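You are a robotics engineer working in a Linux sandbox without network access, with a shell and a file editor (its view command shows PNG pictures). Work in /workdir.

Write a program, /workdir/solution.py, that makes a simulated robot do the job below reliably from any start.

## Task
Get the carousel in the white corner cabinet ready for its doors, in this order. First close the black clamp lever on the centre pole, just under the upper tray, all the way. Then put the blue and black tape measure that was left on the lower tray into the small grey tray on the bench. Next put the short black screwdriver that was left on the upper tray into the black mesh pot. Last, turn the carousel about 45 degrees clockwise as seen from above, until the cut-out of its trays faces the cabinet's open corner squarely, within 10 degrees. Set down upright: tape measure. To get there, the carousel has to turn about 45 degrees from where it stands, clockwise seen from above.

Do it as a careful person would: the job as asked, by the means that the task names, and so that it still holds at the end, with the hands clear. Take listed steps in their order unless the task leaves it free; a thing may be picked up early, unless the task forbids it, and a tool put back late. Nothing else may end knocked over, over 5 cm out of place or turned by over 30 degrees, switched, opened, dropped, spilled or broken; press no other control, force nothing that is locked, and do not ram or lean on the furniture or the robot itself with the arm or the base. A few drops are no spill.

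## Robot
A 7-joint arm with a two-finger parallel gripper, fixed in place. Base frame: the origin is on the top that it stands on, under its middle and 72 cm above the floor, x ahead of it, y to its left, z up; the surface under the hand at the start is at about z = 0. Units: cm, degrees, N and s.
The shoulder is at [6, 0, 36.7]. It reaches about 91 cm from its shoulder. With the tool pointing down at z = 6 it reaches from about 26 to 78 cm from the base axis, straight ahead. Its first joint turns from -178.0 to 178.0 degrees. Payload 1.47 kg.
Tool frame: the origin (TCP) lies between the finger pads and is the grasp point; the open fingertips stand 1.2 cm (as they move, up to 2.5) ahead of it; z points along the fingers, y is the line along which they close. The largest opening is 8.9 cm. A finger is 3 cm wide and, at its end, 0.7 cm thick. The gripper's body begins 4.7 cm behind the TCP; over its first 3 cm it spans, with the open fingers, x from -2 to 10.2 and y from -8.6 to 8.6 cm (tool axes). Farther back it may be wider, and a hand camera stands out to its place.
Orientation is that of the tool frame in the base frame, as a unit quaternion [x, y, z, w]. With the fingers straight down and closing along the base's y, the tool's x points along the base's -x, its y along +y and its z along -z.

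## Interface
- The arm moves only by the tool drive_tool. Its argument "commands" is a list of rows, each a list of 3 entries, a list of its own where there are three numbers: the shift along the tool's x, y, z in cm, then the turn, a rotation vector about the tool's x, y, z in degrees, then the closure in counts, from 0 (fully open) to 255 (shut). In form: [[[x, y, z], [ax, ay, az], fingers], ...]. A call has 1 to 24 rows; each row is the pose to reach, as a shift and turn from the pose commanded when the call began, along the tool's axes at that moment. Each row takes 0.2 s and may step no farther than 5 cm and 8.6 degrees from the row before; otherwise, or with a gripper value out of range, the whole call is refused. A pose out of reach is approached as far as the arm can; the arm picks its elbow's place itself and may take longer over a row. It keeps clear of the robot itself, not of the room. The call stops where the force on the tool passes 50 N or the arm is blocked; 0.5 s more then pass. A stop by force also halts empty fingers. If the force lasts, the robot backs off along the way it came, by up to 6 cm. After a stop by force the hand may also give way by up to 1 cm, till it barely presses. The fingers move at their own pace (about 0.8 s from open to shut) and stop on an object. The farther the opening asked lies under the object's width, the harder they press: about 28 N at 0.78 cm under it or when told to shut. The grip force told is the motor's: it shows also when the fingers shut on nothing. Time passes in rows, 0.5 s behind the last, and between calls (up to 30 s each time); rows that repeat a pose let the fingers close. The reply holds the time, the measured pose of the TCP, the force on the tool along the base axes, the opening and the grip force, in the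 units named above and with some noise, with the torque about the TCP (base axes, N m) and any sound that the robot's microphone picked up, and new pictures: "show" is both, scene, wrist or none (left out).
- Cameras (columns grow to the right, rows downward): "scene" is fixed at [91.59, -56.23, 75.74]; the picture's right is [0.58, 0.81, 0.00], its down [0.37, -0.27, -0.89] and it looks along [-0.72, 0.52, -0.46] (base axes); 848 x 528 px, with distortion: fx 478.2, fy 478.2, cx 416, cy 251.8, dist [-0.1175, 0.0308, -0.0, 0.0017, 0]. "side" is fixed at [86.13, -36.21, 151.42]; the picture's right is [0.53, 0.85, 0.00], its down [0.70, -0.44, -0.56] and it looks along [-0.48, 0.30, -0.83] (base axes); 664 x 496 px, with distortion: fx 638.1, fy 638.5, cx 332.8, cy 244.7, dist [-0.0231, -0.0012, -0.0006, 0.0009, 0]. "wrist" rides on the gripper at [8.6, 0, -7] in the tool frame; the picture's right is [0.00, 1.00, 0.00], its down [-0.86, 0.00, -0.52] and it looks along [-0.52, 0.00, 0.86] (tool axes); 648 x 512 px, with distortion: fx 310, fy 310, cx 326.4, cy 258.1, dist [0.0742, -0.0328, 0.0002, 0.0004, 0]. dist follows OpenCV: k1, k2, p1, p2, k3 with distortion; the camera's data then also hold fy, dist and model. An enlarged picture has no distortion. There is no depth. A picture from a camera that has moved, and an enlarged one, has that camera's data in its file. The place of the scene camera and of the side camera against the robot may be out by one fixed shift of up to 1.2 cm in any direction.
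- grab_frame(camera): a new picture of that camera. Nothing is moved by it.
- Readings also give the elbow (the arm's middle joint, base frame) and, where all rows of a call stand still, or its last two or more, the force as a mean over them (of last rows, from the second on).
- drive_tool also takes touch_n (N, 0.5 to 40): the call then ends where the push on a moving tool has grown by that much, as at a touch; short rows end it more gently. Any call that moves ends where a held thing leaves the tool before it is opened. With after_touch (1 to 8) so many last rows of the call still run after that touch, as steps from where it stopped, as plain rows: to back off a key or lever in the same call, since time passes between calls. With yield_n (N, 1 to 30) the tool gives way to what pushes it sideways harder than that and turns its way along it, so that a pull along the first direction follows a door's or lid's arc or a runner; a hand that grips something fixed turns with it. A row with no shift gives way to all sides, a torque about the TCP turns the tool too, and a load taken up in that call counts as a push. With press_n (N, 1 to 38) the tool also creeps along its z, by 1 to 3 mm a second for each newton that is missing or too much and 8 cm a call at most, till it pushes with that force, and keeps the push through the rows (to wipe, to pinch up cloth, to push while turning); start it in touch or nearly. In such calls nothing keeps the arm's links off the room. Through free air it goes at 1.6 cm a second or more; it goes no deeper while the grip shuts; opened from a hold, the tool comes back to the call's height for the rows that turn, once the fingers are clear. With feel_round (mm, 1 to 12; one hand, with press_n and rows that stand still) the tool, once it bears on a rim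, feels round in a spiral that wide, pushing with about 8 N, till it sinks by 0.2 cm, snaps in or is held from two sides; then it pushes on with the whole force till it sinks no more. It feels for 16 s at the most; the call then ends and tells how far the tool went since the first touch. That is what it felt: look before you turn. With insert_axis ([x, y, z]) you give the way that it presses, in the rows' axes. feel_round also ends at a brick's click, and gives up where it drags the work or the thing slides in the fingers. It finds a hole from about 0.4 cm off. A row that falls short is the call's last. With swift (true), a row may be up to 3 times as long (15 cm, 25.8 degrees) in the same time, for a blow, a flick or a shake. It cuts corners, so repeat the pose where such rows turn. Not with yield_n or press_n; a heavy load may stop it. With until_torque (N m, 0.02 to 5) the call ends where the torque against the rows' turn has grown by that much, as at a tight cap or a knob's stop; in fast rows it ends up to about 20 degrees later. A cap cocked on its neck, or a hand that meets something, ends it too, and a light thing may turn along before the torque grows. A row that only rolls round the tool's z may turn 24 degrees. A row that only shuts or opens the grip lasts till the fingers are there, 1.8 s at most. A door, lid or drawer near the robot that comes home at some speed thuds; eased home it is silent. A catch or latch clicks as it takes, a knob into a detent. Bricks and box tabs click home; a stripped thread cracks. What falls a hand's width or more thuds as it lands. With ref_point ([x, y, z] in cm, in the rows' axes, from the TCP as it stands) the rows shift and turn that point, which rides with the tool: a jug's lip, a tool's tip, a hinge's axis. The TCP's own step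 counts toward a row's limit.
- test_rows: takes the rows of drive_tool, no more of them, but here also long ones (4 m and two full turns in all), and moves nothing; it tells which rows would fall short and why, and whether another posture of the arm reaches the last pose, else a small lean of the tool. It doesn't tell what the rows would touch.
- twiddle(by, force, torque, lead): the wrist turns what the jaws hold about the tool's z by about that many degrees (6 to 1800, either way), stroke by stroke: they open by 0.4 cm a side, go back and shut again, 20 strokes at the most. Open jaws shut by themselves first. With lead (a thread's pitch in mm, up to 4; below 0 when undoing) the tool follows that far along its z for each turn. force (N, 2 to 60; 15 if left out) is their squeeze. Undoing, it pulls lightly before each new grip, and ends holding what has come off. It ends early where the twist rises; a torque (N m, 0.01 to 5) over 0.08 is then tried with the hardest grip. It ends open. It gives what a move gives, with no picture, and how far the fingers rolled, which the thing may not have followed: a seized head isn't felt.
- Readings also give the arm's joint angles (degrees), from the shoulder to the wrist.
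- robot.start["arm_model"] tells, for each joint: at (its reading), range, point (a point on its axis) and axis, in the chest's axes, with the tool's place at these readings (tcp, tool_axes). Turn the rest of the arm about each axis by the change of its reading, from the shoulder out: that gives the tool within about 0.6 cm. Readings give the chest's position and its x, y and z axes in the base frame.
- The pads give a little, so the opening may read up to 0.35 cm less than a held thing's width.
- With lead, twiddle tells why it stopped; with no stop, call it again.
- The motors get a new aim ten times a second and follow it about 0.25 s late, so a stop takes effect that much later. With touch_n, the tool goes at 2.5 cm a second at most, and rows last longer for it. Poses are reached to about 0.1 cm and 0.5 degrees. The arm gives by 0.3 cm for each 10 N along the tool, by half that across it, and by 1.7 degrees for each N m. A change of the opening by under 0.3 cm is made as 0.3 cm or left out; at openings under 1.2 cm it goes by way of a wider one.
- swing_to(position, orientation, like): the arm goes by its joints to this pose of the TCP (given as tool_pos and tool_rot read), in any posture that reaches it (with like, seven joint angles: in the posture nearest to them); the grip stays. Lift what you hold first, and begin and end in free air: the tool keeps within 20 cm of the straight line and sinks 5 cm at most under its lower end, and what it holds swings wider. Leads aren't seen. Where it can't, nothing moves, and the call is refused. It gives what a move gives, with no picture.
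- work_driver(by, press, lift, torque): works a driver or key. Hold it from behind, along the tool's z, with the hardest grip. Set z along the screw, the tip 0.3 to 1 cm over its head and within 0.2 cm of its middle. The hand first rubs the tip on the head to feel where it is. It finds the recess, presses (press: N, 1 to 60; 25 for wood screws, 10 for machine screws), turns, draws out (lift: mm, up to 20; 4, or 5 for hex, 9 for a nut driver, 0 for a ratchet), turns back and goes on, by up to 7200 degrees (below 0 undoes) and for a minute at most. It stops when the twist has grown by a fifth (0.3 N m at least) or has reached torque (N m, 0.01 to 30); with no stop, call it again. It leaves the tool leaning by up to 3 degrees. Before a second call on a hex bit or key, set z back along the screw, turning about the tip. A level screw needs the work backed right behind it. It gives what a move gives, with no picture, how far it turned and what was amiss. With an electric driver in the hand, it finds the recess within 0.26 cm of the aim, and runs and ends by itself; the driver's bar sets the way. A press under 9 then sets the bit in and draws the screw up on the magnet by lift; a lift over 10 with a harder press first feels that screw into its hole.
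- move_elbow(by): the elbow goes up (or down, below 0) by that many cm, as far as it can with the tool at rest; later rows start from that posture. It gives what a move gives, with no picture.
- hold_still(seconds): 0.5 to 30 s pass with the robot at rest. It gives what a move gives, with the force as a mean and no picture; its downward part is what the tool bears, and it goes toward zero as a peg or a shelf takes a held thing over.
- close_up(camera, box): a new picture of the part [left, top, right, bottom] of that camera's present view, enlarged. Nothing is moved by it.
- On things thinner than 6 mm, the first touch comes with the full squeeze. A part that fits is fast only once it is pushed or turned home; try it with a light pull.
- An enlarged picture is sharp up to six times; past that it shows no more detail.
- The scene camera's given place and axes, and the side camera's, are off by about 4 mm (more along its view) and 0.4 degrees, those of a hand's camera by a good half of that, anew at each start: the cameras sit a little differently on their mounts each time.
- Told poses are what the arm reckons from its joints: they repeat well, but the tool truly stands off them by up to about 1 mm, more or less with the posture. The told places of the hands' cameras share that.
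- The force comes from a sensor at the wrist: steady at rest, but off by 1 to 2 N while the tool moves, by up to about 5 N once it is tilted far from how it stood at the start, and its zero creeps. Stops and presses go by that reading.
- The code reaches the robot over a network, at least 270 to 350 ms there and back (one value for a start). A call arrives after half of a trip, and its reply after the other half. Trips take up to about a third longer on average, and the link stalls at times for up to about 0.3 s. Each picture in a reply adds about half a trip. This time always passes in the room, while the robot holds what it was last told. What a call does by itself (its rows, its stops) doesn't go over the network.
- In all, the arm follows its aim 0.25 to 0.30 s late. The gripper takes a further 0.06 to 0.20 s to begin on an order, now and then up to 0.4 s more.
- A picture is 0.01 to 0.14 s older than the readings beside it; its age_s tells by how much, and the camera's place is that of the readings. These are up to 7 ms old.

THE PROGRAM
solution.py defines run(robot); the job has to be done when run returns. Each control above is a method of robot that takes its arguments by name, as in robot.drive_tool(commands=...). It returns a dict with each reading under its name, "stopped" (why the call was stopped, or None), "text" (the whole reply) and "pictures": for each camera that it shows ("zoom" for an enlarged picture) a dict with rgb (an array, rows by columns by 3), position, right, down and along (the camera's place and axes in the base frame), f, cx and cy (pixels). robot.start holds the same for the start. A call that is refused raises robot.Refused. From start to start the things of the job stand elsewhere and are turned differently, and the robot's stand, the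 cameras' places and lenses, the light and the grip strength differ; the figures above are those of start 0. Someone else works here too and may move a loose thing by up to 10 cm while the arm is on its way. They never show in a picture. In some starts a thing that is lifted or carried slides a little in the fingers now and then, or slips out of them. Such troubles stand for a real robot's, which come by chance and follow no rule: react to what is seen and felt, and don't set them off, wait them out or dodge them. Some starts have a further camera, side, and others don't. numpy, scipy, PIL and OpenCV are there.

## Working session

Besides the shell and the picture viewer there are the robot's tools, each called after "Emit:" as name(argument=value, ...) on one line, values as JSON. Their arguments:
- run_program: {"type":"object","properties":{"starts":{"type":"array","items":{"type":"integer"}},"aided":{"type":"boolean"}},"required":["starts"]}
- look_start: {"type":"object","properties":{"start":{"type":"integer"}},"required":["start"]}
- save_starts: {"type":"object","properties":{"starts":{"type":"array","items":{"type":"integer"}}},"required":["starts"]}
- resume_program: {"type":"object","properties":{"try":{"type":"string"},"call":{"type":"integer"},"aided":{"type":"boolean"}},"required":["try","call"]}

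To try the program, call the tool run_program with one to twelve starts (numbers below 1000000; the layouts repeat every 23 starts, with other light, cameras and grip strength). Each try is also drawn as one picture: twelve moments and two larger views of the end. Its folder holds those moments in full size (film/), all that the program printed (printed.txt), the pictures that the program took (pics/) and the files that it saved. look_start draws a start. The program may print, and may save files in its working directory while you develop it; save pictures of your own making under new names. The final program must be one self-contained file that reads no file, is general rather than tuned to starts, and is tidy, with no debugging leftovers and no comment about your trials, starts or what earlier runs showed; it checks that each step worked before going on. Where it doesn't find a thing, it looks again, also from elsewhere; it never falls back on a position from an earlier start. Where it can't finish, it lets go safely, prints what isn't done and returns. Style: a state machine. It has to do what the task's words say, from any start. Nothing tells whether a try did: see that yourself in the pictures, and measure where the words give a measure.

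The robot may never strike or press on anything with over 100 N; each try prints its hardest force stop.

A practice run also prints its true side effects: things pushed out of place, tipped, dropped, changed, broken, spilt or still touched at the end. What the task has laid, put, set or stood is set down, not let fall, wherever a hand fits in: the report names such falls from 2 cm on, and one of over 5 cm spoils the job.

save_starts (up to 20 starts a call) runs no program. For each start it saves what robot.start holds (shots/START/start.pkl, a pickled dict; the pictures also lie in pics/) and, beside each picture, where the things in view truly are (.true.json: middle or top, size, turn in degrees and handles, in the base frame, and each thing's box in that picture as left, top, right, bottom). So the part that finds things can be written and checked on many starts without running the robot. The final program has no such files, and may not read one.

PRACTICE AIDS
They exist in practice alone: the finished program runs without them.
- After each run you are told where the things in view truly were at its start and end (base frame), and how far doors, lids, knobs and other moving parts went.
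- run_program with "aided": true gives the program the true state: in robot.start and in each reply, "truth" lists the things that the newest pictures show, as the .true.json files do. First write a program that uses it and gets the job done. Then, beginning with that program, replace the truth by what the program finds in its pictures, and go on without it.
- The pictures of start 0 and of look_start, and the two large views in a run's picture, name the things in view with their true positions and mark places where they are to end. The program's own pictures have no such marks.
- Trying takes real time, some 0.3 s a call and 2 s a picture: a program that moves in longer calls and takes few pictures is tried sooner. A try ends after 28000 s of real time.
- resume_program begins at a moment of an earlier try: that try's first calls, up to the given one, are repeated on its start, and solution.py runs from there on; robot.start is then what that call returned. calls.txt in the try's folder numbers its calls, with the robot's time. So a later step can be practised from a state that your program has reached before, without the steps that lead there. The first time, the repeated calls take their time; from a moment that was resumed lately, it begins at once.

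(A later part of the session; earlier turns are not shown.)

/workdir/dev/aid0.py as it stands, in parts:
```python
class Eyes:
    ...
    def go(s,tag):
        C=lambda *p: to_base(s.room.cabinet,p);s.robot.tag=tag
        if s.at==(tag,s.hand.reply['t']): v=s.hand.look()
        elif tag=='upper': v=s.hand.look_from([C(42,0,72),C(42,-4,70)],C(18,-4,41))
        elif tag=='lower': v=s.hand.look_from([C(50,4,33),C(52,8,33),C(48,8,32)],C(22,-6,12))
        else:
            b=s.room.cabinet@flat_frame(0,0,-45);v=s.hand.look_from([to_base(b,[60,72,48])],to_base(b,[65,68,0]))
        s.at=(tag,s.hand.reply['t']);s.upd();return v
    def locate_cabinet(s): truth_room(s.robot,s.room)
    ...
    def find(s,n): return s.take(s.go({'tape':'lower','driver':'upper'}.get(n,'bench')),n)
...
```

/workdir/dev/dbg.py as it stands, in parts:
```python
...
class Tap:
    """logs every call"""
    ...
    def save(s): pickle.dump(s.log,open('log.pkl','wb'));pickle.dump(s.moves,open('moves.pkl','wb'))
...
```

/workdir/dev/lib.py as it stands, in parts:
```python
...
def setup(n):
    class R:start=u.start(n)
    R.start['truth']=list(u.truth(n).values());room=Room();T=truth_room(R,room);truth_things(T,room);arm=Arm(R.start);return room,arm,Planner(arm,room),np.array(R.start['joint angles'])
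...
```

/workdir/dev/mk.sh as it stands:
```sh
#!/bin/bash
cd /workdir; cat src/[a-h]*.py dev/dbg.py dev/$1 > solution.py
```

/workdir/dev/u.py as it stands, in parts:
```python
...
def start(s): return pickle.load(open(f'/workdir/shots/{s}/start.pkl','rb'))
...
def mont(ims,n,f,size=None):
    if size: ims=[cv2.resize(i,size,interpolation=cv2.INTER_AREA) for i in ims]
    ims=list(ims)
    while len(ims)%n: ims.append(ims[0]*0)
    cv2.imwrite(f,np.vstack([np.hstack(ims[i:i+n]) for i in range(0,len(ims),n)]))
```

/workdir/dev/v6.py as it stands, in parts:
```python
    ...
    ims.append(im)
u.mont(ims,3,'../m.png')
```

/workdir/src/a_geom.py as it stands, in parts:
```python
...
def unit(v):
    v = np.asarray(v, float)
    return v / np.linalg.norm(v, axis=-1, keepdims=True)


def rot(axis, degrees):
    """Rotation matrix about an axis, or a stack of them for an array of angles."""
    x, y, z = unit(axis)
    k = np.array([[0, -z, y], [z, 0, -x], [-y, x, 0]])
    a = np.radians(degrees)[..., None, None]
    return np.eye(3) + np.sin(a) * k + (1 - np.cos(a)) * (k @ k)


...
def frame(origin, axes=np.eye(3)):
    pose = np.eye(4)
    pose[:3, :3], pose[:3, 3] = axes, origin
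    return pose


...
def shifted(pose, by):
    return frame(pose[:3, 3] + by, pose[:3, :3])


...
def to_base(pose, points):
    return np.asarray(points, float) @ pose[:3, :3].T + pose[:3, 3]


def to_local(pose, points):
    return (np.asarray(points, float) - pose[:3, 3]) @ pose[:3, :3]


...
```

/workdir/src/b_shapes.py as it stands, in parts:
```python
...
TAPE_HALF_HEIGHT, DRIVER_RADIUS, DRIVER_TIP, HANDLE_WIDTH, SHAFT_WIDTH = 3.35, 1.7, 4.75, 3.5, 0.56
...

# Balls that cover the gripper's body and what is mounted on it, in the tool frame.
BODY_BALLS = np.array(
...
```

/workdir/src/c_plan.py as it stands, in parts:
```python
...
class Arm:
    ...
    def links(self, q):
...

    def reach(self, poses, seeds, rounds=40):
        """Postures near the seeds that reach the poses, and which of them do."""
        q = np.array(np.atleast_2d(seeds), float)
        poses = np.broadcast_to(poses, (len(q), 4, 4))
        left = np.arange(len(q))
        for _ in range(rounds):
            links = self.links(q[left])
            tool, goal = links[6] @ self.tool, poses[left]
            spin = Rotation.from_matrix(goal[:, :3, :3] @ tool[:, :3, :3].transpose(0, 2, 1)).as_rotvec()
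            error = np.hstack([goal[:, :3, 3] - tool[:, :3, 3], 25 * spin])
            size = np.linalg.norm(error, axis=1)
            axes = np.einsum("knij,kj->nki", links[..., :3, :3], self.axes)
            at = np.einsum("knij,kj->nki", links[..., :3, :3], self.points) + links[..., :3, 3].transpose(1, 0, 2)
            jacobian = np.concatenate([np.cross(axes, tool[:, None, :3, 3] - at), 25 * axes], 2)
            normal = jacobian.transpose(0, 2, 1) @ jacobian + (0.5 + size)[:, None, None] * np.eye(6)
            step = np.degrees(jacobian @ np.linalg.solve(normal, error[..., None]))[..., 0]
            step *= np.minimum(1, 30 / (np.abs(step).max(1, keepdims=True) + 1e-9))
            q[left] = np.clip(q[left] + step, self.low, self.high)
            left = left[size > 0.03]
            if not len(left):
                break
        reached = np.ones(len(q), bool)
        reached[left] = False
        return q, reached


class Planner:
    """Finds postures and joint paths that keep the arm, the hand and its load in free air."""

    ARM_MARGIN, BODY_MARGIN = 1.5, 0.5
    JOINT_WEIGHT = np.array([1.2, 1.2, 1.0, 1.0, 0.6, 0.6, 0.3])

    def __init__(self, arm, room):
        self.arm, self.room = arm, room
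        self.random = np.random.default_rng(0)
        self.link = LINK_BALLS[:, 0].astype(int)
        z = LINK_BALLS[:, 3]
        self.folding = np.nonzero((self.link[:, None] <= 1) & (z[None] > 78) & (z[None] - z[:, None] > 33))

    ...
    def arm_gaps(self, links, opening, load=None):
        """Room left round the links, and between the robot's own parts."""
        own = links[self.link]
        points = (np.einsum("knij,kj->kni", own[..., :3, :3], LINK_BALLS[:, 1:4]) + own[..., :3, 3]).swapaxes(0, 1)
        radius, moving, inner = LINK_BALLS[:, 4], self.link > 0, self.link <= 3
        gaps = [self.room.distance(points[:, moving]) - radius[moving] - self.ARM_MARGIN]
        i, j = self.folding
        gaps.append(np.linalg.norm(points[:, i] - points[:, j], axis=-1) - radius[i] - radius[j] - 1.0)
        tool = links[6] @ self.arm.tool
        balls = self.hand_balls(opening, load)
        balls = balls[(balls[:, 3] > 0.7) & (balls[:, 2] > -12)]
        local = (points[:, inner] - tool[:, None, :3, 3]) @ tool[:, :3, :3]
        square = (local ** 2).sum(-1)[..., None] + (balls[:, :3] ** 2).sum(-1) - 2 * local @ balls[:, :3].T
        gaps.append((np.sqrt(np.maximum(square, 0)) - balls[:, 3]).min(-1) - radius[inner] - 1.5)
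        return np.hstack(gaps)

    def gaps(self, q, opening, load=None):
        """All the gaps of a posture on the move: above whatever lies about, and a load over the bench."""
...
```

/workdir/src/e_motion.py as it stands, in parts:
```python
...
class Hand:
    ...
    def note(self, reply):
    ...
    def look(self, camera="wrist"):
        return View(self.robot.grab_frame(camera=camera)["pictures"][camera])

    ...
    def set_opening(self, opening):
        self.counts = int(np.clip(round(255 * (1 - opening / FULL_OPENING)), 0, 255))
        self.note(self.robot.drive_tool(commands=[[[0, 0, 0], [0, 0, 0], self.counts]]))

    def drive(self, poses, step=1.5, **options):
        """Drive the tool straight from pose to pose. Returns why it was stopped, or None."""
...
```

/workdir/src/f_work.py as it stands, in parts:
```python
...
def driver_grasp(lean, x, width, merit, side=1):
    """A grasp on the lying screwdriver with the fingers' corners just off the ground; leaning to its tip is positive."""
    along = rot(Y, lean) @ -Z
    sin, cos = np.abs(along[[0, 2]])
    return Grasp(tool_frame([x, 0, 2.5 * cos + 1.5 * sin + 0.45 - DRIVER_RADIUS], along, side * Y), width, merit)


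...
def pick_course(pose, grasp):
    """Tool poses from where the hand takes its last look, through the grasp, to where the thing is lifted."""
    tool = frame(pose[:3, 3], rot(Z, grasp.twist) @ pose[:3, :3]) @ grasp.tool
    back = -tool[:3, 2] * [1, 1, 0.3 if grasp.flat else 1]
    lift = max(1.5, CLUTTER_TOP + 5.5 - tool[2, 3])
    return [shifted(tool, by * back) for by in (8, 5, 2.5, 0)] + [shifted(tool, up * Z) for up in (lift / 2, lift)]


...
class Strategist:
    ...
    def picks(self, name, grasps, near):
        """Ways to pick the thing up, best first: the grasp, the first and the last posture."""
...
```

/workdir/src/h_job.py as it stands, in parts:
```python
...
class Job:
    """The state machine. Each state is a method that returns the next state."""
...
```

View /workdir/runs/008_start5/film.png

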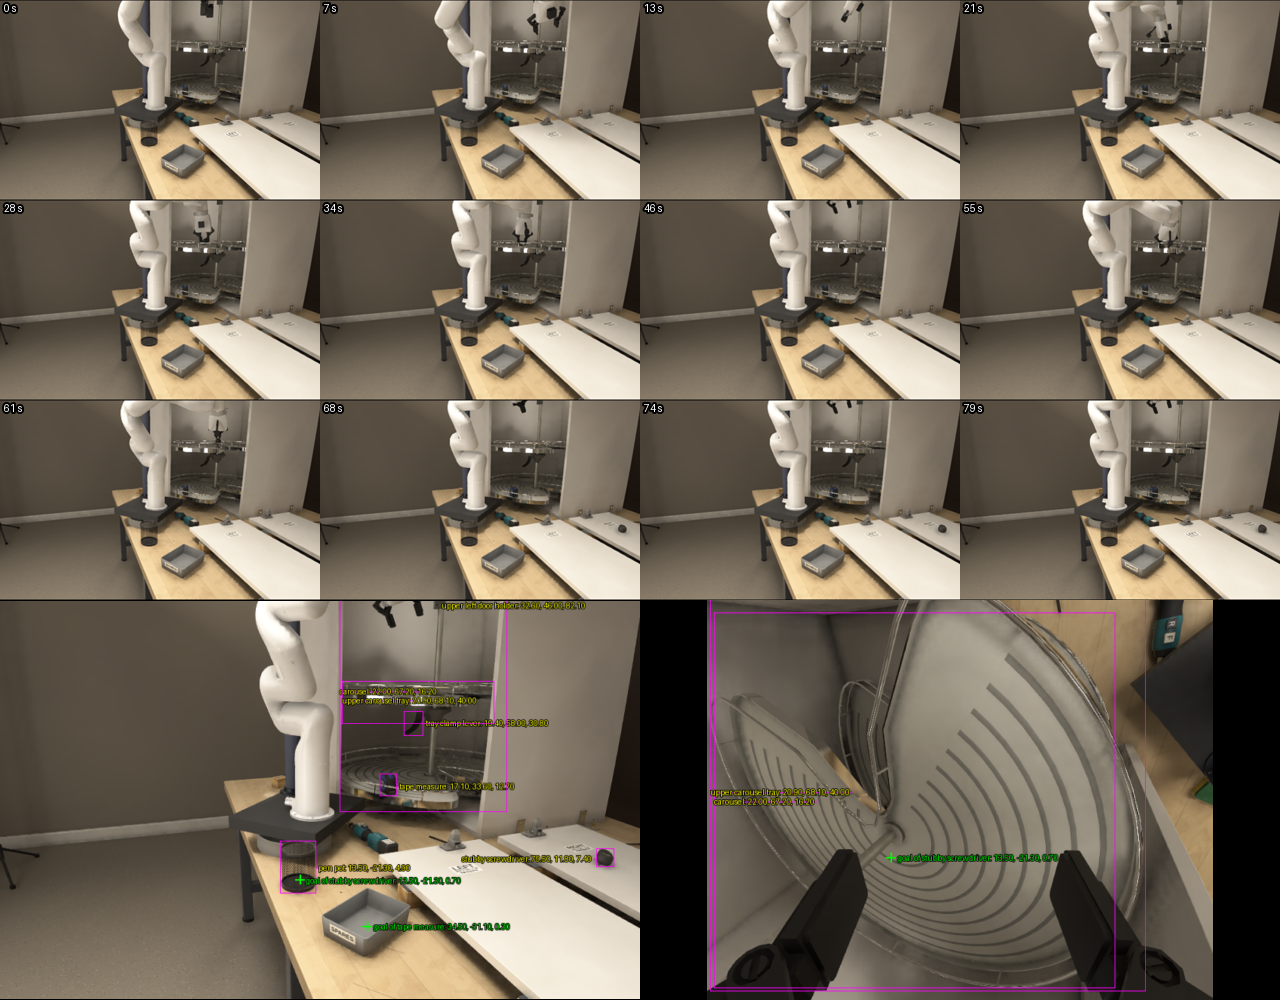

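```bash
cd /workdir; cat dev/lib.py dev/u.py; python3 -c "
import pickle,numpy as np
from PIL import Image
L=pickle.load(open('runs/008_start2/log.pkl','rb'))
for i,e in enumerate(L): print(i,e['tag'],e['cam'],e['n'],e['pic']['rgb'].shape,[ (t['name'],t.get('centre'),t.get('tilt'),t.get('yaw')) for t in e['truth'] if 'stubby' in t['name']], e.get('pos'))
ims=[Image.fromarray(L[i]['pic']['rgb']).resize((648,512)) for i in (6,8,9,11)]
W=Image.new('RGB',(1296,1024))
for k,m in enumerate(ims): W.paste(m,(k%2*648,k//2*512))
W.save('m.png')
"
```

```text
import sys,time,glob,pickle;sys.path.insert(0,'/workdir')
import u
exec(''.join(open(f).read() for f in sorted(glob.glob('/workdir/src/[a-z]*.py')))+open('/workdir/dev/dbg.py').read())
def setup(n):
    class R:start=u.start(n)
    R.start['truth']=list(u.truth(n).values());room=Room();T=truth_room(R,room);truth_things(T,room);arm=Arm(R.start);return room,arm,Planner(arm,room),np.array(R.start['joint angles'])
def logpose(e): return frame(e['pos'],Rotation.from_quat(e['rot']).as_matrix())
HE={0:[-0.05,-0.05,0.47,0.03,-0.06,0.18],7:[0.17,-0.1,-0.52,0.12,0.3,-0.1]}
def calpic(s,i,M=None):
    L=pickle.load(open(f'/workdir/runs/006_start{s}/log.pkl','rb'));p=dict(L[i]['pic']);x=HE[s]
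    cam=View(p).pose
    if L[i]['cam']=='zoom':
        j=i
        while L[j]['cam']=='zoom': j-=1
        base=View(L[j]['pic']).pose
    else: base=cam
    P=base@frame(x[:3],Rotation.from_rotvec(x[3:],degrees=True).as_matrix())@np.linalg.inv(base)@cam
    if M is not None: P=np.linalg.inv(M)@P
    p.update(position=P[:3,3],right=P[:3,0],down=P[:3,1],along=P[:3,2]);return p
import pickle,json,numpy as np,cv2,glob,os
from scipy.spatial.transform import Rotation as R
np.set_printoptions(precision=2,suppress=True,linewidth=170)
def start(s): return pickle.load(open(f'/workdir/shots/{s}/start.pkl','rb'))
def truth(s):
    T={}
    for f in glob.glob(f'/workdir/shots/{s}/pics/*.true.json'):
        for t in json.load(open(f))['things']: T[t['name']]=t
    return T
def cab(s):
    C=truth(s%23)['carousel'];P=np.array(C['pivot'][:2]);h=np.array(C['handles'])[:,:2].mean(0)-P
    a=round((np.degrees(np.arctan2(h[1],h[0]))-45)/45)*45
    M=np.eye(4);M[:3,:3]=R.from_euler('z',a,degrees=True).as_matrix();M[:2,3]=P
    return M
def loadpic(f):
    c=json.load(open(f[:-4]+'.json'))
    for k in ('position','right','down','along','dist'):
        if k in c:c[k]=np.array(c[k],float)
    c['rgb']=cv2.imread(f)[:,:,::-1].copy();return c
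def tocab(c,M):
    c=dict(c);Ri=M[:3,:3].T
    c['position']=Ri@(c['position']-M[:3,3])
    for k in('right','down','along'):c[k]=Ri@c[k]
    return c
def proj(c,P):
    v=np.asarray(P,float)-c['position'];z=v@c['along'];z=np.where(z<1e-3,np.nan,z)
    x=v@c['right']/z;y=v@c['down']/z
    if 'dist' in c:
        k1,k2,p1,p2,k3=c['dist'];r2=x*x+y*y;r2=np.where(r2>2.2,np.nan,r2);g=1+r2*(k1+r2*(k2+r2*k3))
        x,y=x*g+2*p1*x*y+p2*(r2+2*x*x),y*g+p1*(r2+2*y*y)+2*p2*x*y
    return np.stack([c['cx']+c['f']*x,c['cy']+c.get('fy',c['f'])*y],-1)
def ray(c,uv):
    K=np.array([[c['f'],0,c['cx']],[0,c.get('fy',c['f']),c['cy']],[0,0,1]])
    n=cv2.undistortPoints(np.array(uv,float).reshape(-1,1,2),K,np.array(c.get('dist',np.zeros(5)),float)).reshape(-1,2)
    d=n[:,:1]*c['right']+n[:,1:]*c['down']+c['along'];return d/np.linalg.norm(d,axis=1,keepdims=True)
def onz(c,uv,z):
    d=ray(c,uv);return c['position']+d*((z-c['position'][2])/d[:,2:])
def tri(obs):
    A=np.zeros((3,3));b=np.zeros(3)
    for c,uv in obs:
        d=ray(c,uv)[0];Q=np.eye(3)-np.outer(d,d);A+=Q;b+=Q@c['position']
    p=np.linalg.solve(A,b);return p,[np.round(proj(c,p)-uv,1) for c,uv in obs]
def plane(c,o,a,b,ra,rb,res,grid=10,gamma=0.8):
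    A,B=np.meshgrid(np.arange(ra[0],ra[1],res),np.arange(rb[1],rb[0],-res))
    uv=np.nan_to_num(proj(c,np.array(o)+A[...,None]*np.array(a)+B[...,None]*np.array(b)),nan=-9).astype(np.float32)
    im=cv2.remap(c['rgb'][:,:,::-1].copy(),uv[...,0],uv[...,1],cv2.INTER_LINEAR)
    im=(255*(im/255.)**gamma).astype(np.uint8)
    if grid:
        o2=im.copy()
        for x in np.arange(np.ceil(ra[0]/grid)*grid,ra[1],grid):
            i=int(round((x-ra[0])/res));cv2.line(o2,(i,0),(i,9999),(0,255,255),1);cv2.putText(im,'%g'%x,(i+2,12),0,.45,(0,0,255),1);cv2.putText(o2,'%g'%x,(i+2,12),0,.45,(0,0,255),1)
        for y in np.arange(np.ceil(rb[0]/grid)*grid,rb[1],grid):
            i=int(round((rb[1]-y)/res));cv2.line(o2,(0,i),(9999,i),(0,255,255),1);cv2.putText(im,'%g'%y,(2,i-2),0,.45,(0,0,255),1);cv2.putText(o2,'%g'%y,(2,i-2),0,.45,(0,0,255),1)
        im=cv2.addWeighted(im,.7,o2,.3,0)
    return im
def top(c,z,rx,ry,res,**k): return plane(c,[0,0,z],[1,0,0],[0,1,0],rx,ry,res,**k)
def mont(ims,n,f,size=None):
    if size: ims=[cv2.resize(i,size,interpolation=cv2.INTER_AREA) for i in ims]
    ims=list(ims)
    while len(ims)%n: ims.append(ims[0]*0)
    cv2.imwrite(f,np.vstack([np.hstack(ims[i:i+n]) for i in range(0,len(ims),n)]))
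0 bench wrist 3 (512, 648, 3) [('stubby screwdriver', [23.8, 39.8, 42.6], 0, -58.0)] [30.95, -31.39, 37.74]
1 bench zoom 4 (513, 648, 3) [('stubby screwdriver', [23.8, 39.8, 42.6], 0, -58.0)] [30.95, -31.39, 37.74]
2 bench wrist 5 (512, 648, 3) [('stubby screwdriver', [23.8, 39.8, 42.6], 0, -58.0)] [30.95, -31.39, 37.74]
3 bench zoom 6 (513, 648, 3) [('stubby screwdriver', [23.8, 39.8, 42.6], 0, -58.0)] [30.95, -31.39, 37.74]
4 upper wrist 9 (512, 648, 3) [('stubby screwdriver', [23.8, 39.8, 42.6], 0, -58.0)] [26.35, 28.27, 61.96]
5 upper zoom 10 (513, 648, 3) [('stubby screwdriver', [23.8, 39.8, 42.6], 0, -58.0)] [26.35, 28.27, 61.96]
6 confirm driver wrist 13 (512, 648, 3) [('stubby screwdriver', [23.8, 39.8, 42.6], 0, -58.0)] [28.31, 32.55, 50.59]
7 confirm driver zoom 14 (513, 648, 3) [('stubby screwdriver', [23.8, 39.8, 42.6], 0, -58.0)] [28.31, 32.55, 50.59]
8 confirm pot wrist 23 (512, 648, 3) [('stubby screwdriver', [9.4, -18.7, 17.8], 90, -111.0)] [11.08, -18.58, 22.23]
9 confirm pot zoom 24 (513, 648, 3) [('stubby screwdriver', [9.4, -18.7, 17.8], 90, -111.0)] [11.08, -18.58, 22.23]
10 bench wrist 32 (512, 648, 3) [('stubby screwdriver', [9.9, -18.8, 5.1], 97, -13.0)] [28.29, -28.8, 38.11]
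11 bench zoom 33 (513, 648, 3) [('stubby screwdriver', [9.9, -18.8, 5.1], 97, -13.0)] [28.29, -28.8, 38.11]
12 bench zoom 34 (513, 648, 3) [('stubby screwdriver', [9.9, -18.8, 5.1], 97, -13.0)] [28.29, -28.8, 38.11]
```

View /workdir/m.png

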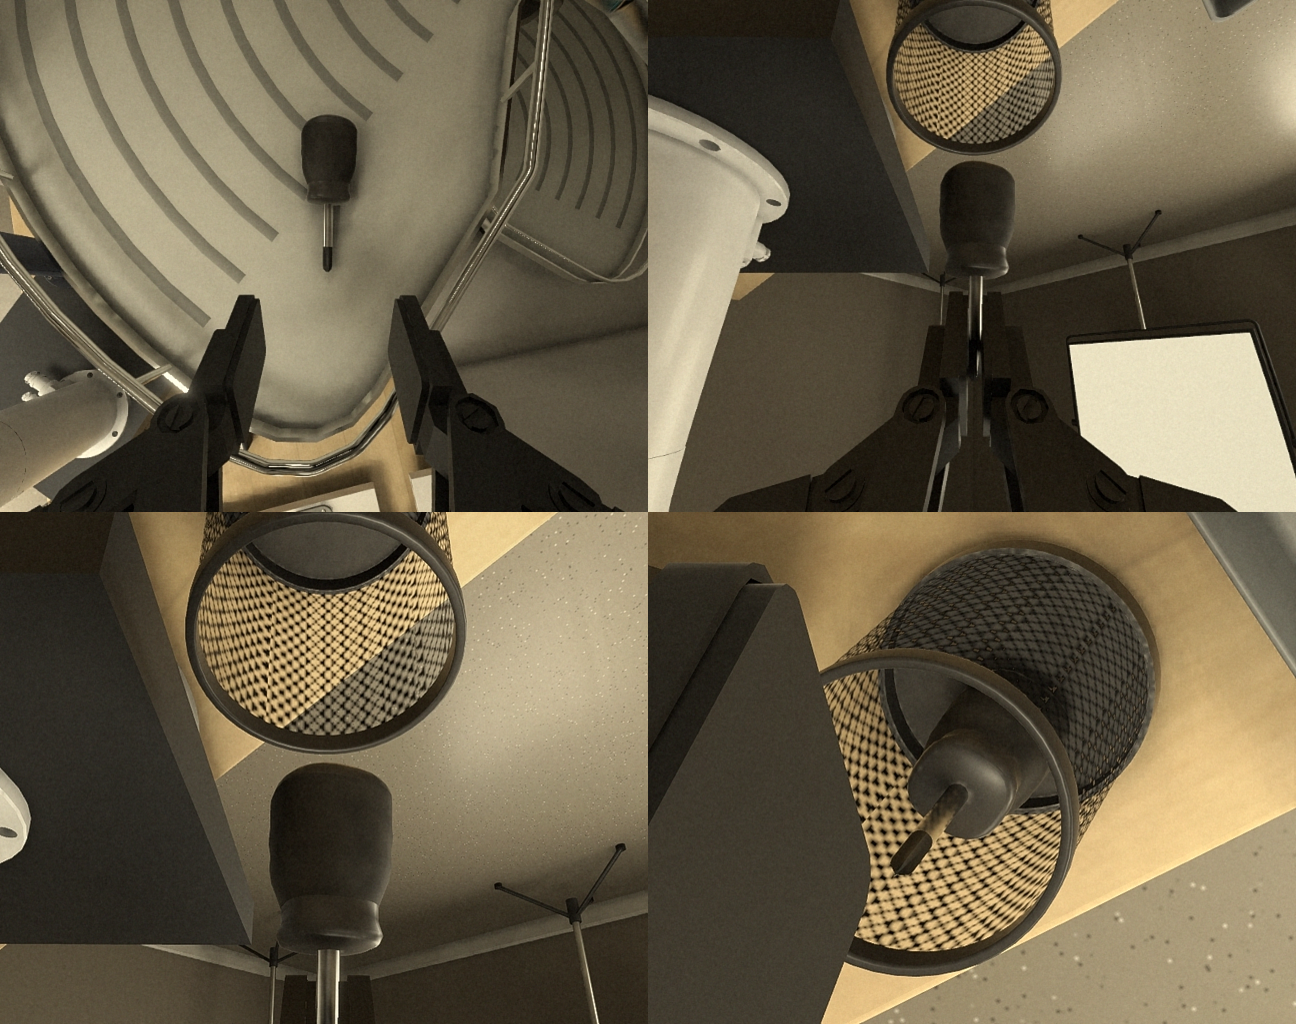

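```bash
cd /workdir; cat dev/g5.py; cd dev; python3 - <<'E'
from lib import *
room,arm,pl,q0=setup(0)
M=pickle.load(open('/workdir/runs/008_start0/moves.pkl','rb'))
def sw(q):
    L=arm.links(q)[:,0];S=arm.points[1];S=to_base(L[0],arm.points[1]);E=to_base(L[2],arm.points[3]);W=to_base(L[4],arm.points[5])
    a=unit(W-S);e=unit((E-S)-a*((E-S)@a));up=unit(Z-a*a[2]);return np.degrees(np.arctan2(np.cross(up,e)@a,up@e)),E
for n,c,k,r in M:
    if c=='swing_to':
        q=np.array(r['joint angles']);l=np.array(k['like'])
        print(n,np.round(l).astype(int),'%.0f'%sw(l)[0],np.round(sw(l)[1]),'->',np.round(q).astype(int),'%.0f'%sw(q)[0],r['elbow'])
print(u.start(0)['arm_model']['range'])
E
```

```text
from lib import *
import re
room,arm,pl,q0=setup(0)
def feat(q):
    L=arm.links(q)[:,0];S=arm.points[1];E=to_base(L[2],[11.25,0,66]);W=to_base(L[4],[3.5,0,100.25]);S=np.array([6,0,36.7])
    n=unit(W-S);up=unit(Z-n*n[2]);e=E-S-n*((E-S)@n)
    return np.degrees(np.arctan2(np.cross(up,e)@n,up@e)),E,W
rows=[]
for f in sorted(glob.glob('../runs/00[4-9]*/printed.txt')):
    for l in open(f):
        m=re.search(r'swing \S+ (\[.*?\]) dev (\S+)',l)
        if m: q=np.array(eval(m[1]),float);rows.append((float(m[2]),q,*feat(q)))
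rows.sort(key=lambda r:-abs(r[2]))
for r in rows[:45]: print('%6.1f'%r[0],r[1].astype(int),'sw %4d'%r[2],'E',r[3].round(),'W',r[4].round())
print(len(rows))
for q in ([-38.5,41.6,120,84.5,3.9,98,-125.7],[-32.3,-38.2,34.4,109.1,75.5,127.8,-151.4]): print(feat(np.array(q)))
1 [  42    5   13   75  -10  134 -136] 1 [11.  6. 65.] -> [  39    5   16   75  -10  134 -136] 2 [10.79, 5.81, 65.5]
2 [  33    9   24   76   -6  132 -137] 5 [13.  7. 65.] -> [  33    9   25   75   -6  132 -137] 5 [12.82, 6.9, 64.77]
3 [  24   18   42   76    0  128 -127] 15 [16.  8. 63.] -> [  24   18   43   76    0  128 -127] 15 [16.1, 8.49, 63.4]
4 [  23   20   47   74    3  125 -126] 18 [17.  9. 63.] -> [  22   20   47   74    3  125 -126] 18 [17.1, 8.69, 62.91]
5 [  12   32   74   78   -4  119 -127] 38 [22.  8. 61.] -> [  12   32   74   78   -4  118 -127] 38 [21.5, 8.52, 60.71]
6 [ -14   54  117   93  -14  111 -115] 75 [29. -1. 56.] -> [ -14   54  117   93  -14  111 -115] 75 [28.81, -0.9, 55.8]
7 [ -15   58  125   90  -16  108 -114] 86 [30. -2. 55.] -> [ -31   38  118   90    2  105 -132] 55 [22.2, -4.39, 61.3]
8 [ -15   58  125   90  -16  108 -114] 86 [30. -2. 55.] -> [ -30   40  118   91    0  105 -131] 58 [22.9, -4.3, 60.8]
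9 [ -19   56  123   89  -15  111 -114] 82 [29. -3. 56.] -> [ -30   41  117   90   -2  109 -128] 60 [23.51, -4.7, 60.3]
10 [ -11   56  126   93  -16  106 -117] 82 [29. -0. 56.] -> [ -23   42  122   93   -3  103 -130] 60 [23.89, -2.9, 60.28]
11 [ -14   56  125   92  -12  104 -109] 82 [29. -1. 56.] -> [ -24   43  120   92    0  103 -122] 62 [24.3, -3.29, 59.92]
12 [ -11   60  126   89  -12  114 -109] 89 [30. -0. 54.] -> [ -22   46  119   90    0  112 -122] 68 [25.72, -3.19, 58.79]
13 [ -11   59  121   90  -14  104 -113] 85 [30. -0. 54.] -> [ -20   47  115   91   -2  102 -124] 66 [26.18, -2.08, 58.51]
14 [ -16   59  124   95  -12  110 -121] 84 [30. -3. 54.] -> [ -23   51  122   95   -6  108 -128] 72 [27.2, -4.09, 57.1]
15 [ -15   60  128   88  -11  104 -116] 91 [30. -2. 54.] -> [ -31   41  120   88    9  104 -134] 61 [23.12, -4.89, 60.49]
16 [ -12   58  131   91  -18  107 -117] 89 [29. -1. 55.] -> [ -34   37  126   92    3  103 -138] 55 [21.11, -5.19, 61.81]
17 [ -21   61  131   84  -20  101 -107] 97 [30. -5. 54.] -> [ -40   40  120   85    5   98 -127] 62 [21.8, -7.39, 60.8]
18 [ -21   61  131   84  -20  101 -107] 97 [30. -5. 54.] -> [ -39   42  121   85    3   98 -126] 65 [22.51, -7.5, 60.3]
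19 [ -25   57  133   87  -20   98 -104] 91 [28. -6. 56.] -> [ -42   41  127   88   -1   94 -120] 63 [21.29, -8.19, 60.9]
20 [ -25   59  133   77  -19   99 -107] 101 [29. -6. 55.] -> [ -43   41  121   78    6   97 -125] 67 [21.6, -8.3, 60.7]
21 [ -21   62  133   82  -16  103 -104] 101 [30. -5. 54.] -> [ -40   43  122   83    8  101 -124] 68 [22.49, -8.12, 60.09]
22 [ -18   63  134   84  -24  101 -109] 102 [31. -4. 53.] -> [ -38   42  122   85    3   96 -130] 65 [22.41, -7.32, 60.4]
23 [ -25   62  129   81  -23  102 -106] 98 [30. -7. 53.] -> [ -44   40  116   82    4   97 -126] 61 [21.49, -8.2, 60.8]
24 [ -17   61  134   88  -17   94 -103] 97 [30. -3. 54.] -> [ -39   40  126   88   10   93 -124] 62 [21.5, -7.24, 61.09]
25 [ -20   62  132   85  -19  100 -113] 99 [30. -5. 53.] -> [ -38   43  122   86    4   97 -131] 66 [22.79, -7.59, 60.11]
26 [ -21   59  134   83  -20   98 -109] 97 [29. -5. 55.] -> [ -39   42  126   84    2   95 -125] 68 [22.2, -7.69, 60.52]
27 [ -21   57  132   84  -24   94 -105] 93 [28. -4. 56.] -> [ -37   42  125   85   -3   90 -120] 66 [22.39, -6.89, 60.59]
28 [ -22   59  130   89  -20  101 -111] 91 [29. -5. 55.] -> [ -37   44  124   91   -3   97 -127] 66 [23.09, -7.71, 59.8]
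29 [-49  67 136 117 -10  71 -88] 87 [ 25. -17.  52.] -> [ -38    8  112   81   14  107 -160] 11 [10.5, 2.69, 66.0]
[[-175.0, 175.0], [-116.0, 118.0], [-175.0, 175.0], [-3.0, 181.0], [-175.0, 175.0], [-95.0, 178.0], [-175.0, 175.0]]
```

```bash
cd /workdir/dev; python3 - <<'E'
from u import *
ims=[]
for s in range(23):
    p=start(s)['pictures'];im=cv2.resize(p['scene']['rgb'][:,:,::-1],(320,200),interpolation=cv2.INTER_AREA).copy();cv2.putText(im,str(s)+' '+('S' if 'side' in p else ''),(4,16),0,.6,(0,255,0),2);ims.append(im)
mont(ims,5,'../m.png')
E
cat lay.py; python3 lay.py
```

```text
import u,numpy as np
for s in range(23):
    T=u.truth(s);M=u.cab(s);Mi=np.linalg.inv(M);y=np.degrees(np.arctan2(M[1,0],M[0,0]))
    def f(n,k):
        if n not in T: return 'None'
        p=Mi@[*T[n][k],1]; return '%5.1f %5.1f yaw %4d'%(p[0],p[1],(T[n].get('yaw',0)-y+180)%360-180)
    print('%2d'%s,'| tape',f('tape measure','centre'),'| sd',f('stubby screwdriver','centre'),'| pot',f('pen pot','centre'),'| bin',f('grey fittings tray','top'),'| J1',np.round((Mi@[6,0,0,1])[:2],1))
print(u.truth(0).keys())
for k in ('tape measure','stubby screwdriver','pen pot','grey fittings tray','tray clamp lever','carousel'): print(u.truth(0)[k])
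 0 | tape  33.8  -0.4 yaw -142 | sd  23.5  -7.7 yaw  -51 | pot  88.2 -11.3 yaw  109 | bin  96.2   6.2 yaw   36 | J1 [ 69.3 -15.2]
 1 | tape  33.5  -1.1 yaw -152 | sd  20.8 -12.9 yaw  152 | pot  88.4  -8.7 yaw  133 | bin 101.5   6.8 yaw  -70 | J1 [ 62.2 -22.3]
 2 | tape  15.2  -3.2 yaw   12 | sd  26.0  -0.9 yaw   32 | pot  84.3 -13.8 yaw  -79 | bin  95.3  -5.2 yaw -131 | J1 [ 65.8 -18.7]
 3 | tape  31.5 -13.3 yaw  164 | sd  17.7  -1.8 yaw  160 | pot  89.3  -2.2 yaw -131 | bin 105.9  11.3 yaw -163 | J1 [ 69.3 -15.2]
 4 | tape  23.9 -11.1 yaw -101 | sd  16.1  -9.3 yaw -166 | pot  91.6  -2.9 yaw   23 | bin 102.4  13.8 yaw  -55 | J1 [ 69.3 -15.2]
 5 | tape  29.5 -15.0 yaw   29 | sd  33.8  -3.8 yaw  -59 | pot  87.1 -11.2 yaw  -55 | bin  96.9   9.8 yaw   74 | J1 [ 65.8 -18.7]
 6 | tape  23.4  -3.7 yaw  -42 | sd  17.2  -2.3 yaw -146 | pot  91.4  -8.2 yaw  -86 | bin 106.0   9.1 yaw   73 | J1 [ 69.3 -15.2]
 7 | tape  15.7   1.4 yaw  170 | sd  11.9 -10.7 yaw -129 | pot  85.5  -9.8 yaw  103 | bin  99.3   5.1 yaw   32 | J1 [ 62.2 -22.3]
 8 | tape  20.7 -11.2 yaw   36 | sd  28.9  -3.3 yaw   87 | pot  93.7  -1.0 yaw  -99 | bin 106.9   8.1 yaw  132 | J1 [ 69.3 -15.2]
 9 | tape  26.1  -3.1 yaw -179 | sd  26.7  -0.1 yaw  -56 | pot  88.5  -7.6 yaw -139 | bin  94.0  11.5 yaw  -51 | J1 [ 69.3 -15.2]
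10 | tape  21.6  -5.2 yaw  104 | sd  16.0   1.8 yaw   66 | pot  85.4 -13.5 yaw  109 | bin  90.3   4.8 yaw   50 | J1 [ 62.2 -22.3]
11 | tape  32.6  -7.4 yaw  135 | sd  27.3 -10.2 yaw  106 | pot  89.8  -6.8 yaw   -3 | bin 101.6  16.1 yaw  140 | J1 [ 65.8 -18.7]
12 | tape  13.0  -7.1 yaw  -92 | sd  26.4 -14.8 yaw -103 | pot  90.4  -6.6 yaw   22 | bin 107.5   7.6 yaw  159 | J1 [ 69.3 -15.2]
13 | tape  31.0  -7.0 yaw   78 | sd  25.1 -10.1 yaw -129 | pot  93.0  -7.2 yaw -155 | bin 105.7   8.3 yaw -172 | J1 [ 72.8 -11.7]
14 | tape  26.1  -6.7 yaw -108 | sd  19.1 -10.6 yaw  -35 | pot  85.3   1.4 yaw  -25 | bin 101.0  16.5 yaw  162 | J1 [ 68.6 -13.4]
15 | tape  29.4   2.4 yaw  162 | sd  34.9  -1.2 yaw  -63 | pot  89.2  -4.3 yaw  150 | bin 108.2  12.2 yaw    7 | J1 [ 69.3 -15.2]
16 | tape  17.0 -12.2 yaw -154 | sd  26.8 -12.3 yaw -115 | pot  77.3  -6.1 yaw    7 | bin  94.8  12.8 yaw  -39 | J1 [ 62.2 -22.3]
17 | tape  19.6 -10.0 yaw -180 | sd  22.0   3.8 yaw   55 | pot  92.5  -9.6 yaw  176 | bin 100.4  12.5 yaw   -3 | J1 [ 62.2 -22.3]
18 | tape  28.4  -3.1 yaw  138 | sd  27.7 -13.3 yaw -100 | pot  89.4   2.6 yaw  140 | bin 101.3  11.2 yaw -159 | J1 [ 65.1 -17. ]
19 | tape  31.3  -0.8 yaw   24 | sd  18.2  -1.2 yaw -145 | pot  85.0  -1.4 yaw -158 | bin 103.4   4.8 yaw   44 | J1 [ 69.3 -15.2]
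20 | tape  11.9  -4.0 yaw -120 | sd  12.9 -14.2 yaw -152 | pot  90.1 -10.6 yaw -145 | bin 100.8  11.2 yaw  -89 | J1 [ 69.3 -15.2]
21 | tape  20.2 -10.4 yaw   29 | sd  16.8  -6.3 yaw -138 | pot  78.7 -10.9 yaw  -79 | bin  94.1   7.9 yaw  -11 | J1 [ 62.2 -22.3]
22 | tape  26.5 -15.4 yaw  101 | sd  21.4  -4.8 yaw   37 | pot  86.3   2.8 yaw  -12 | bin 104.9   5.6 yaw -129 | J1 [ 69.3 -15.2]
dict_keys(['tray clamp lever', 'tape measure', 'grey fittings tray', 'stubby screwdriver', 'pen pot', 'carousel', 'upper left door holder'])
{'name': 'tape measure', 'centre': [20.8, 35.5, 12.7], 'size': [7.2, 3.2, 6.7], 'yaw': 128.0, 'tilt': 1, 'foot_top_z': [9.4, 16.1], 'box': [531, 257, 548, 289]}
{'name': 'stubby screwdriver', 'centre': [13.5, 45.8, 42.6], 'size': [9.5, 3.6, 3.3], 'yaw': -141.0, 'tilt': 0, 'foot_top_z': [40.9, 44.2], 'handles': [[15.5, 47.4, 42.5]], 'box': [539, 146, 576, 160]}
{'name': 'pen pot', 'centre': [9.9, -18.9, 4.9], 'size': [8.0, 8.0, 9.8], 'yaw': 19.0, 'tilt': 0, 'foot_top_z': [0.0, 9.8], 'box': [324, 322, 362, 376]}
{'name': 'grey fittings tray', 'top': [27.4, -26.9, 0.3], 'size': [9.4, 13.4], 'yaw': -54.0}
{'name': 'tray clamp lever', 'centre': [14.2, 63.0, 30.8], 'handles': [[11.7, 60.8, 27.7]], 'moves': 'turns', 'axis': [-0.67, 0.74, 0.0], 'pivot': [15.7, 64.4, 34.6], 'now': 70.0, 'shut_open': [0.0, 70.0], 'box': [574, 180, 600, 196]}
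{'name': 'carousel', 'centre': [18.8, 71.3, 16.2], 'handles': [[29.0, 41.3, 13.7], [49.2, 61.5, 13.7]], 'moves': 'turns', 'axis': [0.0, 0.0, 1.0], 'pivot': [21.2, 69.3, 3.0], 'now': 45.0, 'shut_open': [0.0, 360.0], 'box': [480, -15, 682, 303]}
```

View /workdir/m.png

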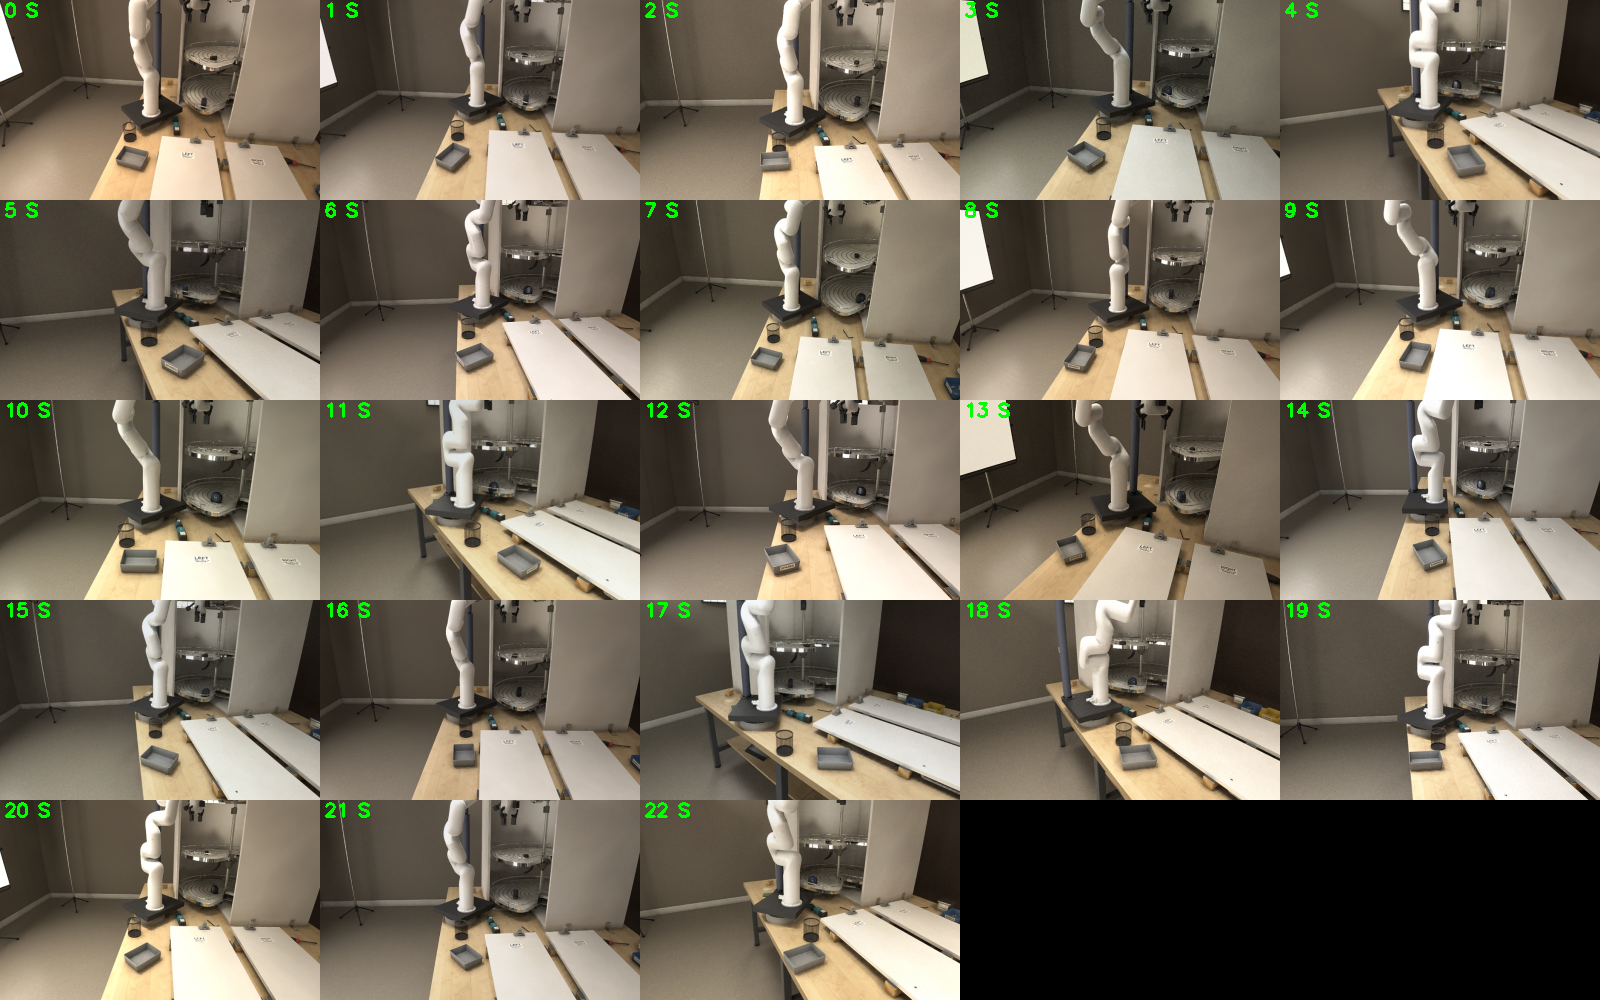

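```bash
cd /workdir; python3 - <<'E'
import re
p='src/c_plan.py';s=open(p).read()
s=s.replace('''    def reach(self, poses, seeds, rounds=40):''','''    def swivel(self, links):
        """How far the elbow is turned down from the top, about the line from shoulder to wrist."""
        shoulder, elbow, wrist = (links[i, :, :3, :3] @ point + links[i, :, :3, 3] for i, point in BENDS)
        axis = unit(wrist - shoulder)
        out, up = (unit(np.cross(axis, v)) for v in (elbow - shoulder, Z))
        return np.degrees(np.arccos(np.clip((out * up).sum(1), -1, 1)))

    def reach(self, poses, seeds, rounds=40):''')
s=s.replace('''    ARM_MARGIN, BODY_MARGIN = 1.5, 0.5
''','''    ARM_MARGIN, BODY_MARGIN, MOST_SWIVEL = 1.5, 0.5, 76.0
''')
s=s.replace('''        return np.hstack(gaps)

    def gaps(self, q''','''        gaps.append((self.MOST_SWIVEL - self.arm.swivel(links)[:, None]) / 4)
        return np.hstack(gaps)

    def gaps(self, q''')
open(p,'w').write(s)
p='src/b_shapes.py';s=open(p).read()
s=s.replace('''# Balls that cover the gripper's body''','''# Shoulder, elbow and wrist, with all joints at zero: link and point.
BENDS = ((0, (6, 0, 36.7)), (2, (11.25, 0, 66)), (4, (3.5, 0, 100.25)))

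# Balls that cover the gripper's body''')
open(p,'w').write(s)
E
cat dev/g3.py; cp dev/aid0.py dev/e5.py; cat >> dev/e5.py <<'E'
def run(robot):
    robot=Tap(robot);job=Job(robot);hand=job.hand
    try:
        job.eyes.locate_cabinet();pose=job.eyes.find('driver')
        gs=[driver_grasp(l,1.3+2.5*np.sin(np.radians(l))+1.5*np.cos(np.radians(l)),SHAFT_WIDTH,-l/20,s) for l in (0,12,25,37) for s in (1,-1)]
        g,first,last=job.strategist.picks('driver',gs,hand.q)[0];print(g)
        hand.set_opening(5);hand.go([first]);c=pick_course(pose,g);hand.drive(c[:4],touch_n=7);hand.set_opening(0)
        def rep():
            robot.tag='held';hand.look();t=[t for t in robot.log[-1]['truth'] if 'stubby' in t['name']][0]
            print('   ',t['tilt'],t['yaw'],t['centre'],'in tool',np.round(to_local(hand.pose,t['centre']),2),np.round(to_local(hand.pose,t['handles'][0]),2))
        rep();out=job.room.cabinet[:3,0]
        for up in (3,6,9):
            hand.drive([shifted(c[3],up*Z+0.4*up*out)]);rep()
        for k in range(3): hand.note(robot.hold_still(seconds=2));rep()
        base=hand.pose
        for a in (20,-20,0):
            hand.drive([base@frame([0,0,0],rot(Y,a))],step=2);rep()
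        hand.note(robot.hold_still(seconds=20));rep()
    finally: robot.save()
E
dev/mk.sh e5.py
```

```text
from lib import *
rng=np.random.default_rng(1)
def desc(room,G):
    d=room.cabinet[:3,:3].T@-G[:3,2];return 'az%4d t%2d c%+d'%(bearing(d),np.degrees(np.arccos(d[2])),np.sign(G[2,0]))
if __name__=='__main__':
  for n in (2,3,4,6,7,8,10,12,13,17,18,20):
    room,arm,pl,q0=setup(n);room.lever_opening=0;S=Strategist(pl)
    for k in range(2):
        t0=time.time()
        P=room.things['tape']=room.things['tape']@flat_frame(0,0,45*k)
        ways=S.picks('tape',list(tape_grasps()),q0);o='NO PLACE';t1=time.time()
        for j,(g,a,b) in enumerate(ways):
            pl_=S.places('tape',list(tape_places(room.things['bin'])),g,b,9)
            if pl_:
                o='#%d w%.0f tw%d flat%d %s r%.1f%.0s'%(j,g.width,g.twist,g.flat,desc(room,pick_course(P,g)[3]),pl.arm_clearance(b,g.width)[0],a.round());t2=time.time()
                load=carried('tape',g.tool);keep=room.things.pop('tape')
                ps=PathSearch(pl,b,[x[1] for x in pl_],g.width,load);w=ps.find(60);prof=None if w is None else ps.gaps(np.vstack([ps.line(x,y) for x,y in zip(w,w[1:])])).min(1);room.things['tape']=keep;o+=' prof %s'%(None if w is None else [round(float(p.min()),1) for p in np.array_split(prof,6)])
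                o+=' path %s %.1fs'%(None if w is None else (len(w),int(sum(pl.effort(x,y) for x,y in zip(w,w[1:])))),time.time()-t2);break
        print(n,to_local(room.cabinet,P[:3,3])[:2],len(ways),o,'%.1f %.1f'%(t1-t0,time.time()-t0))
```

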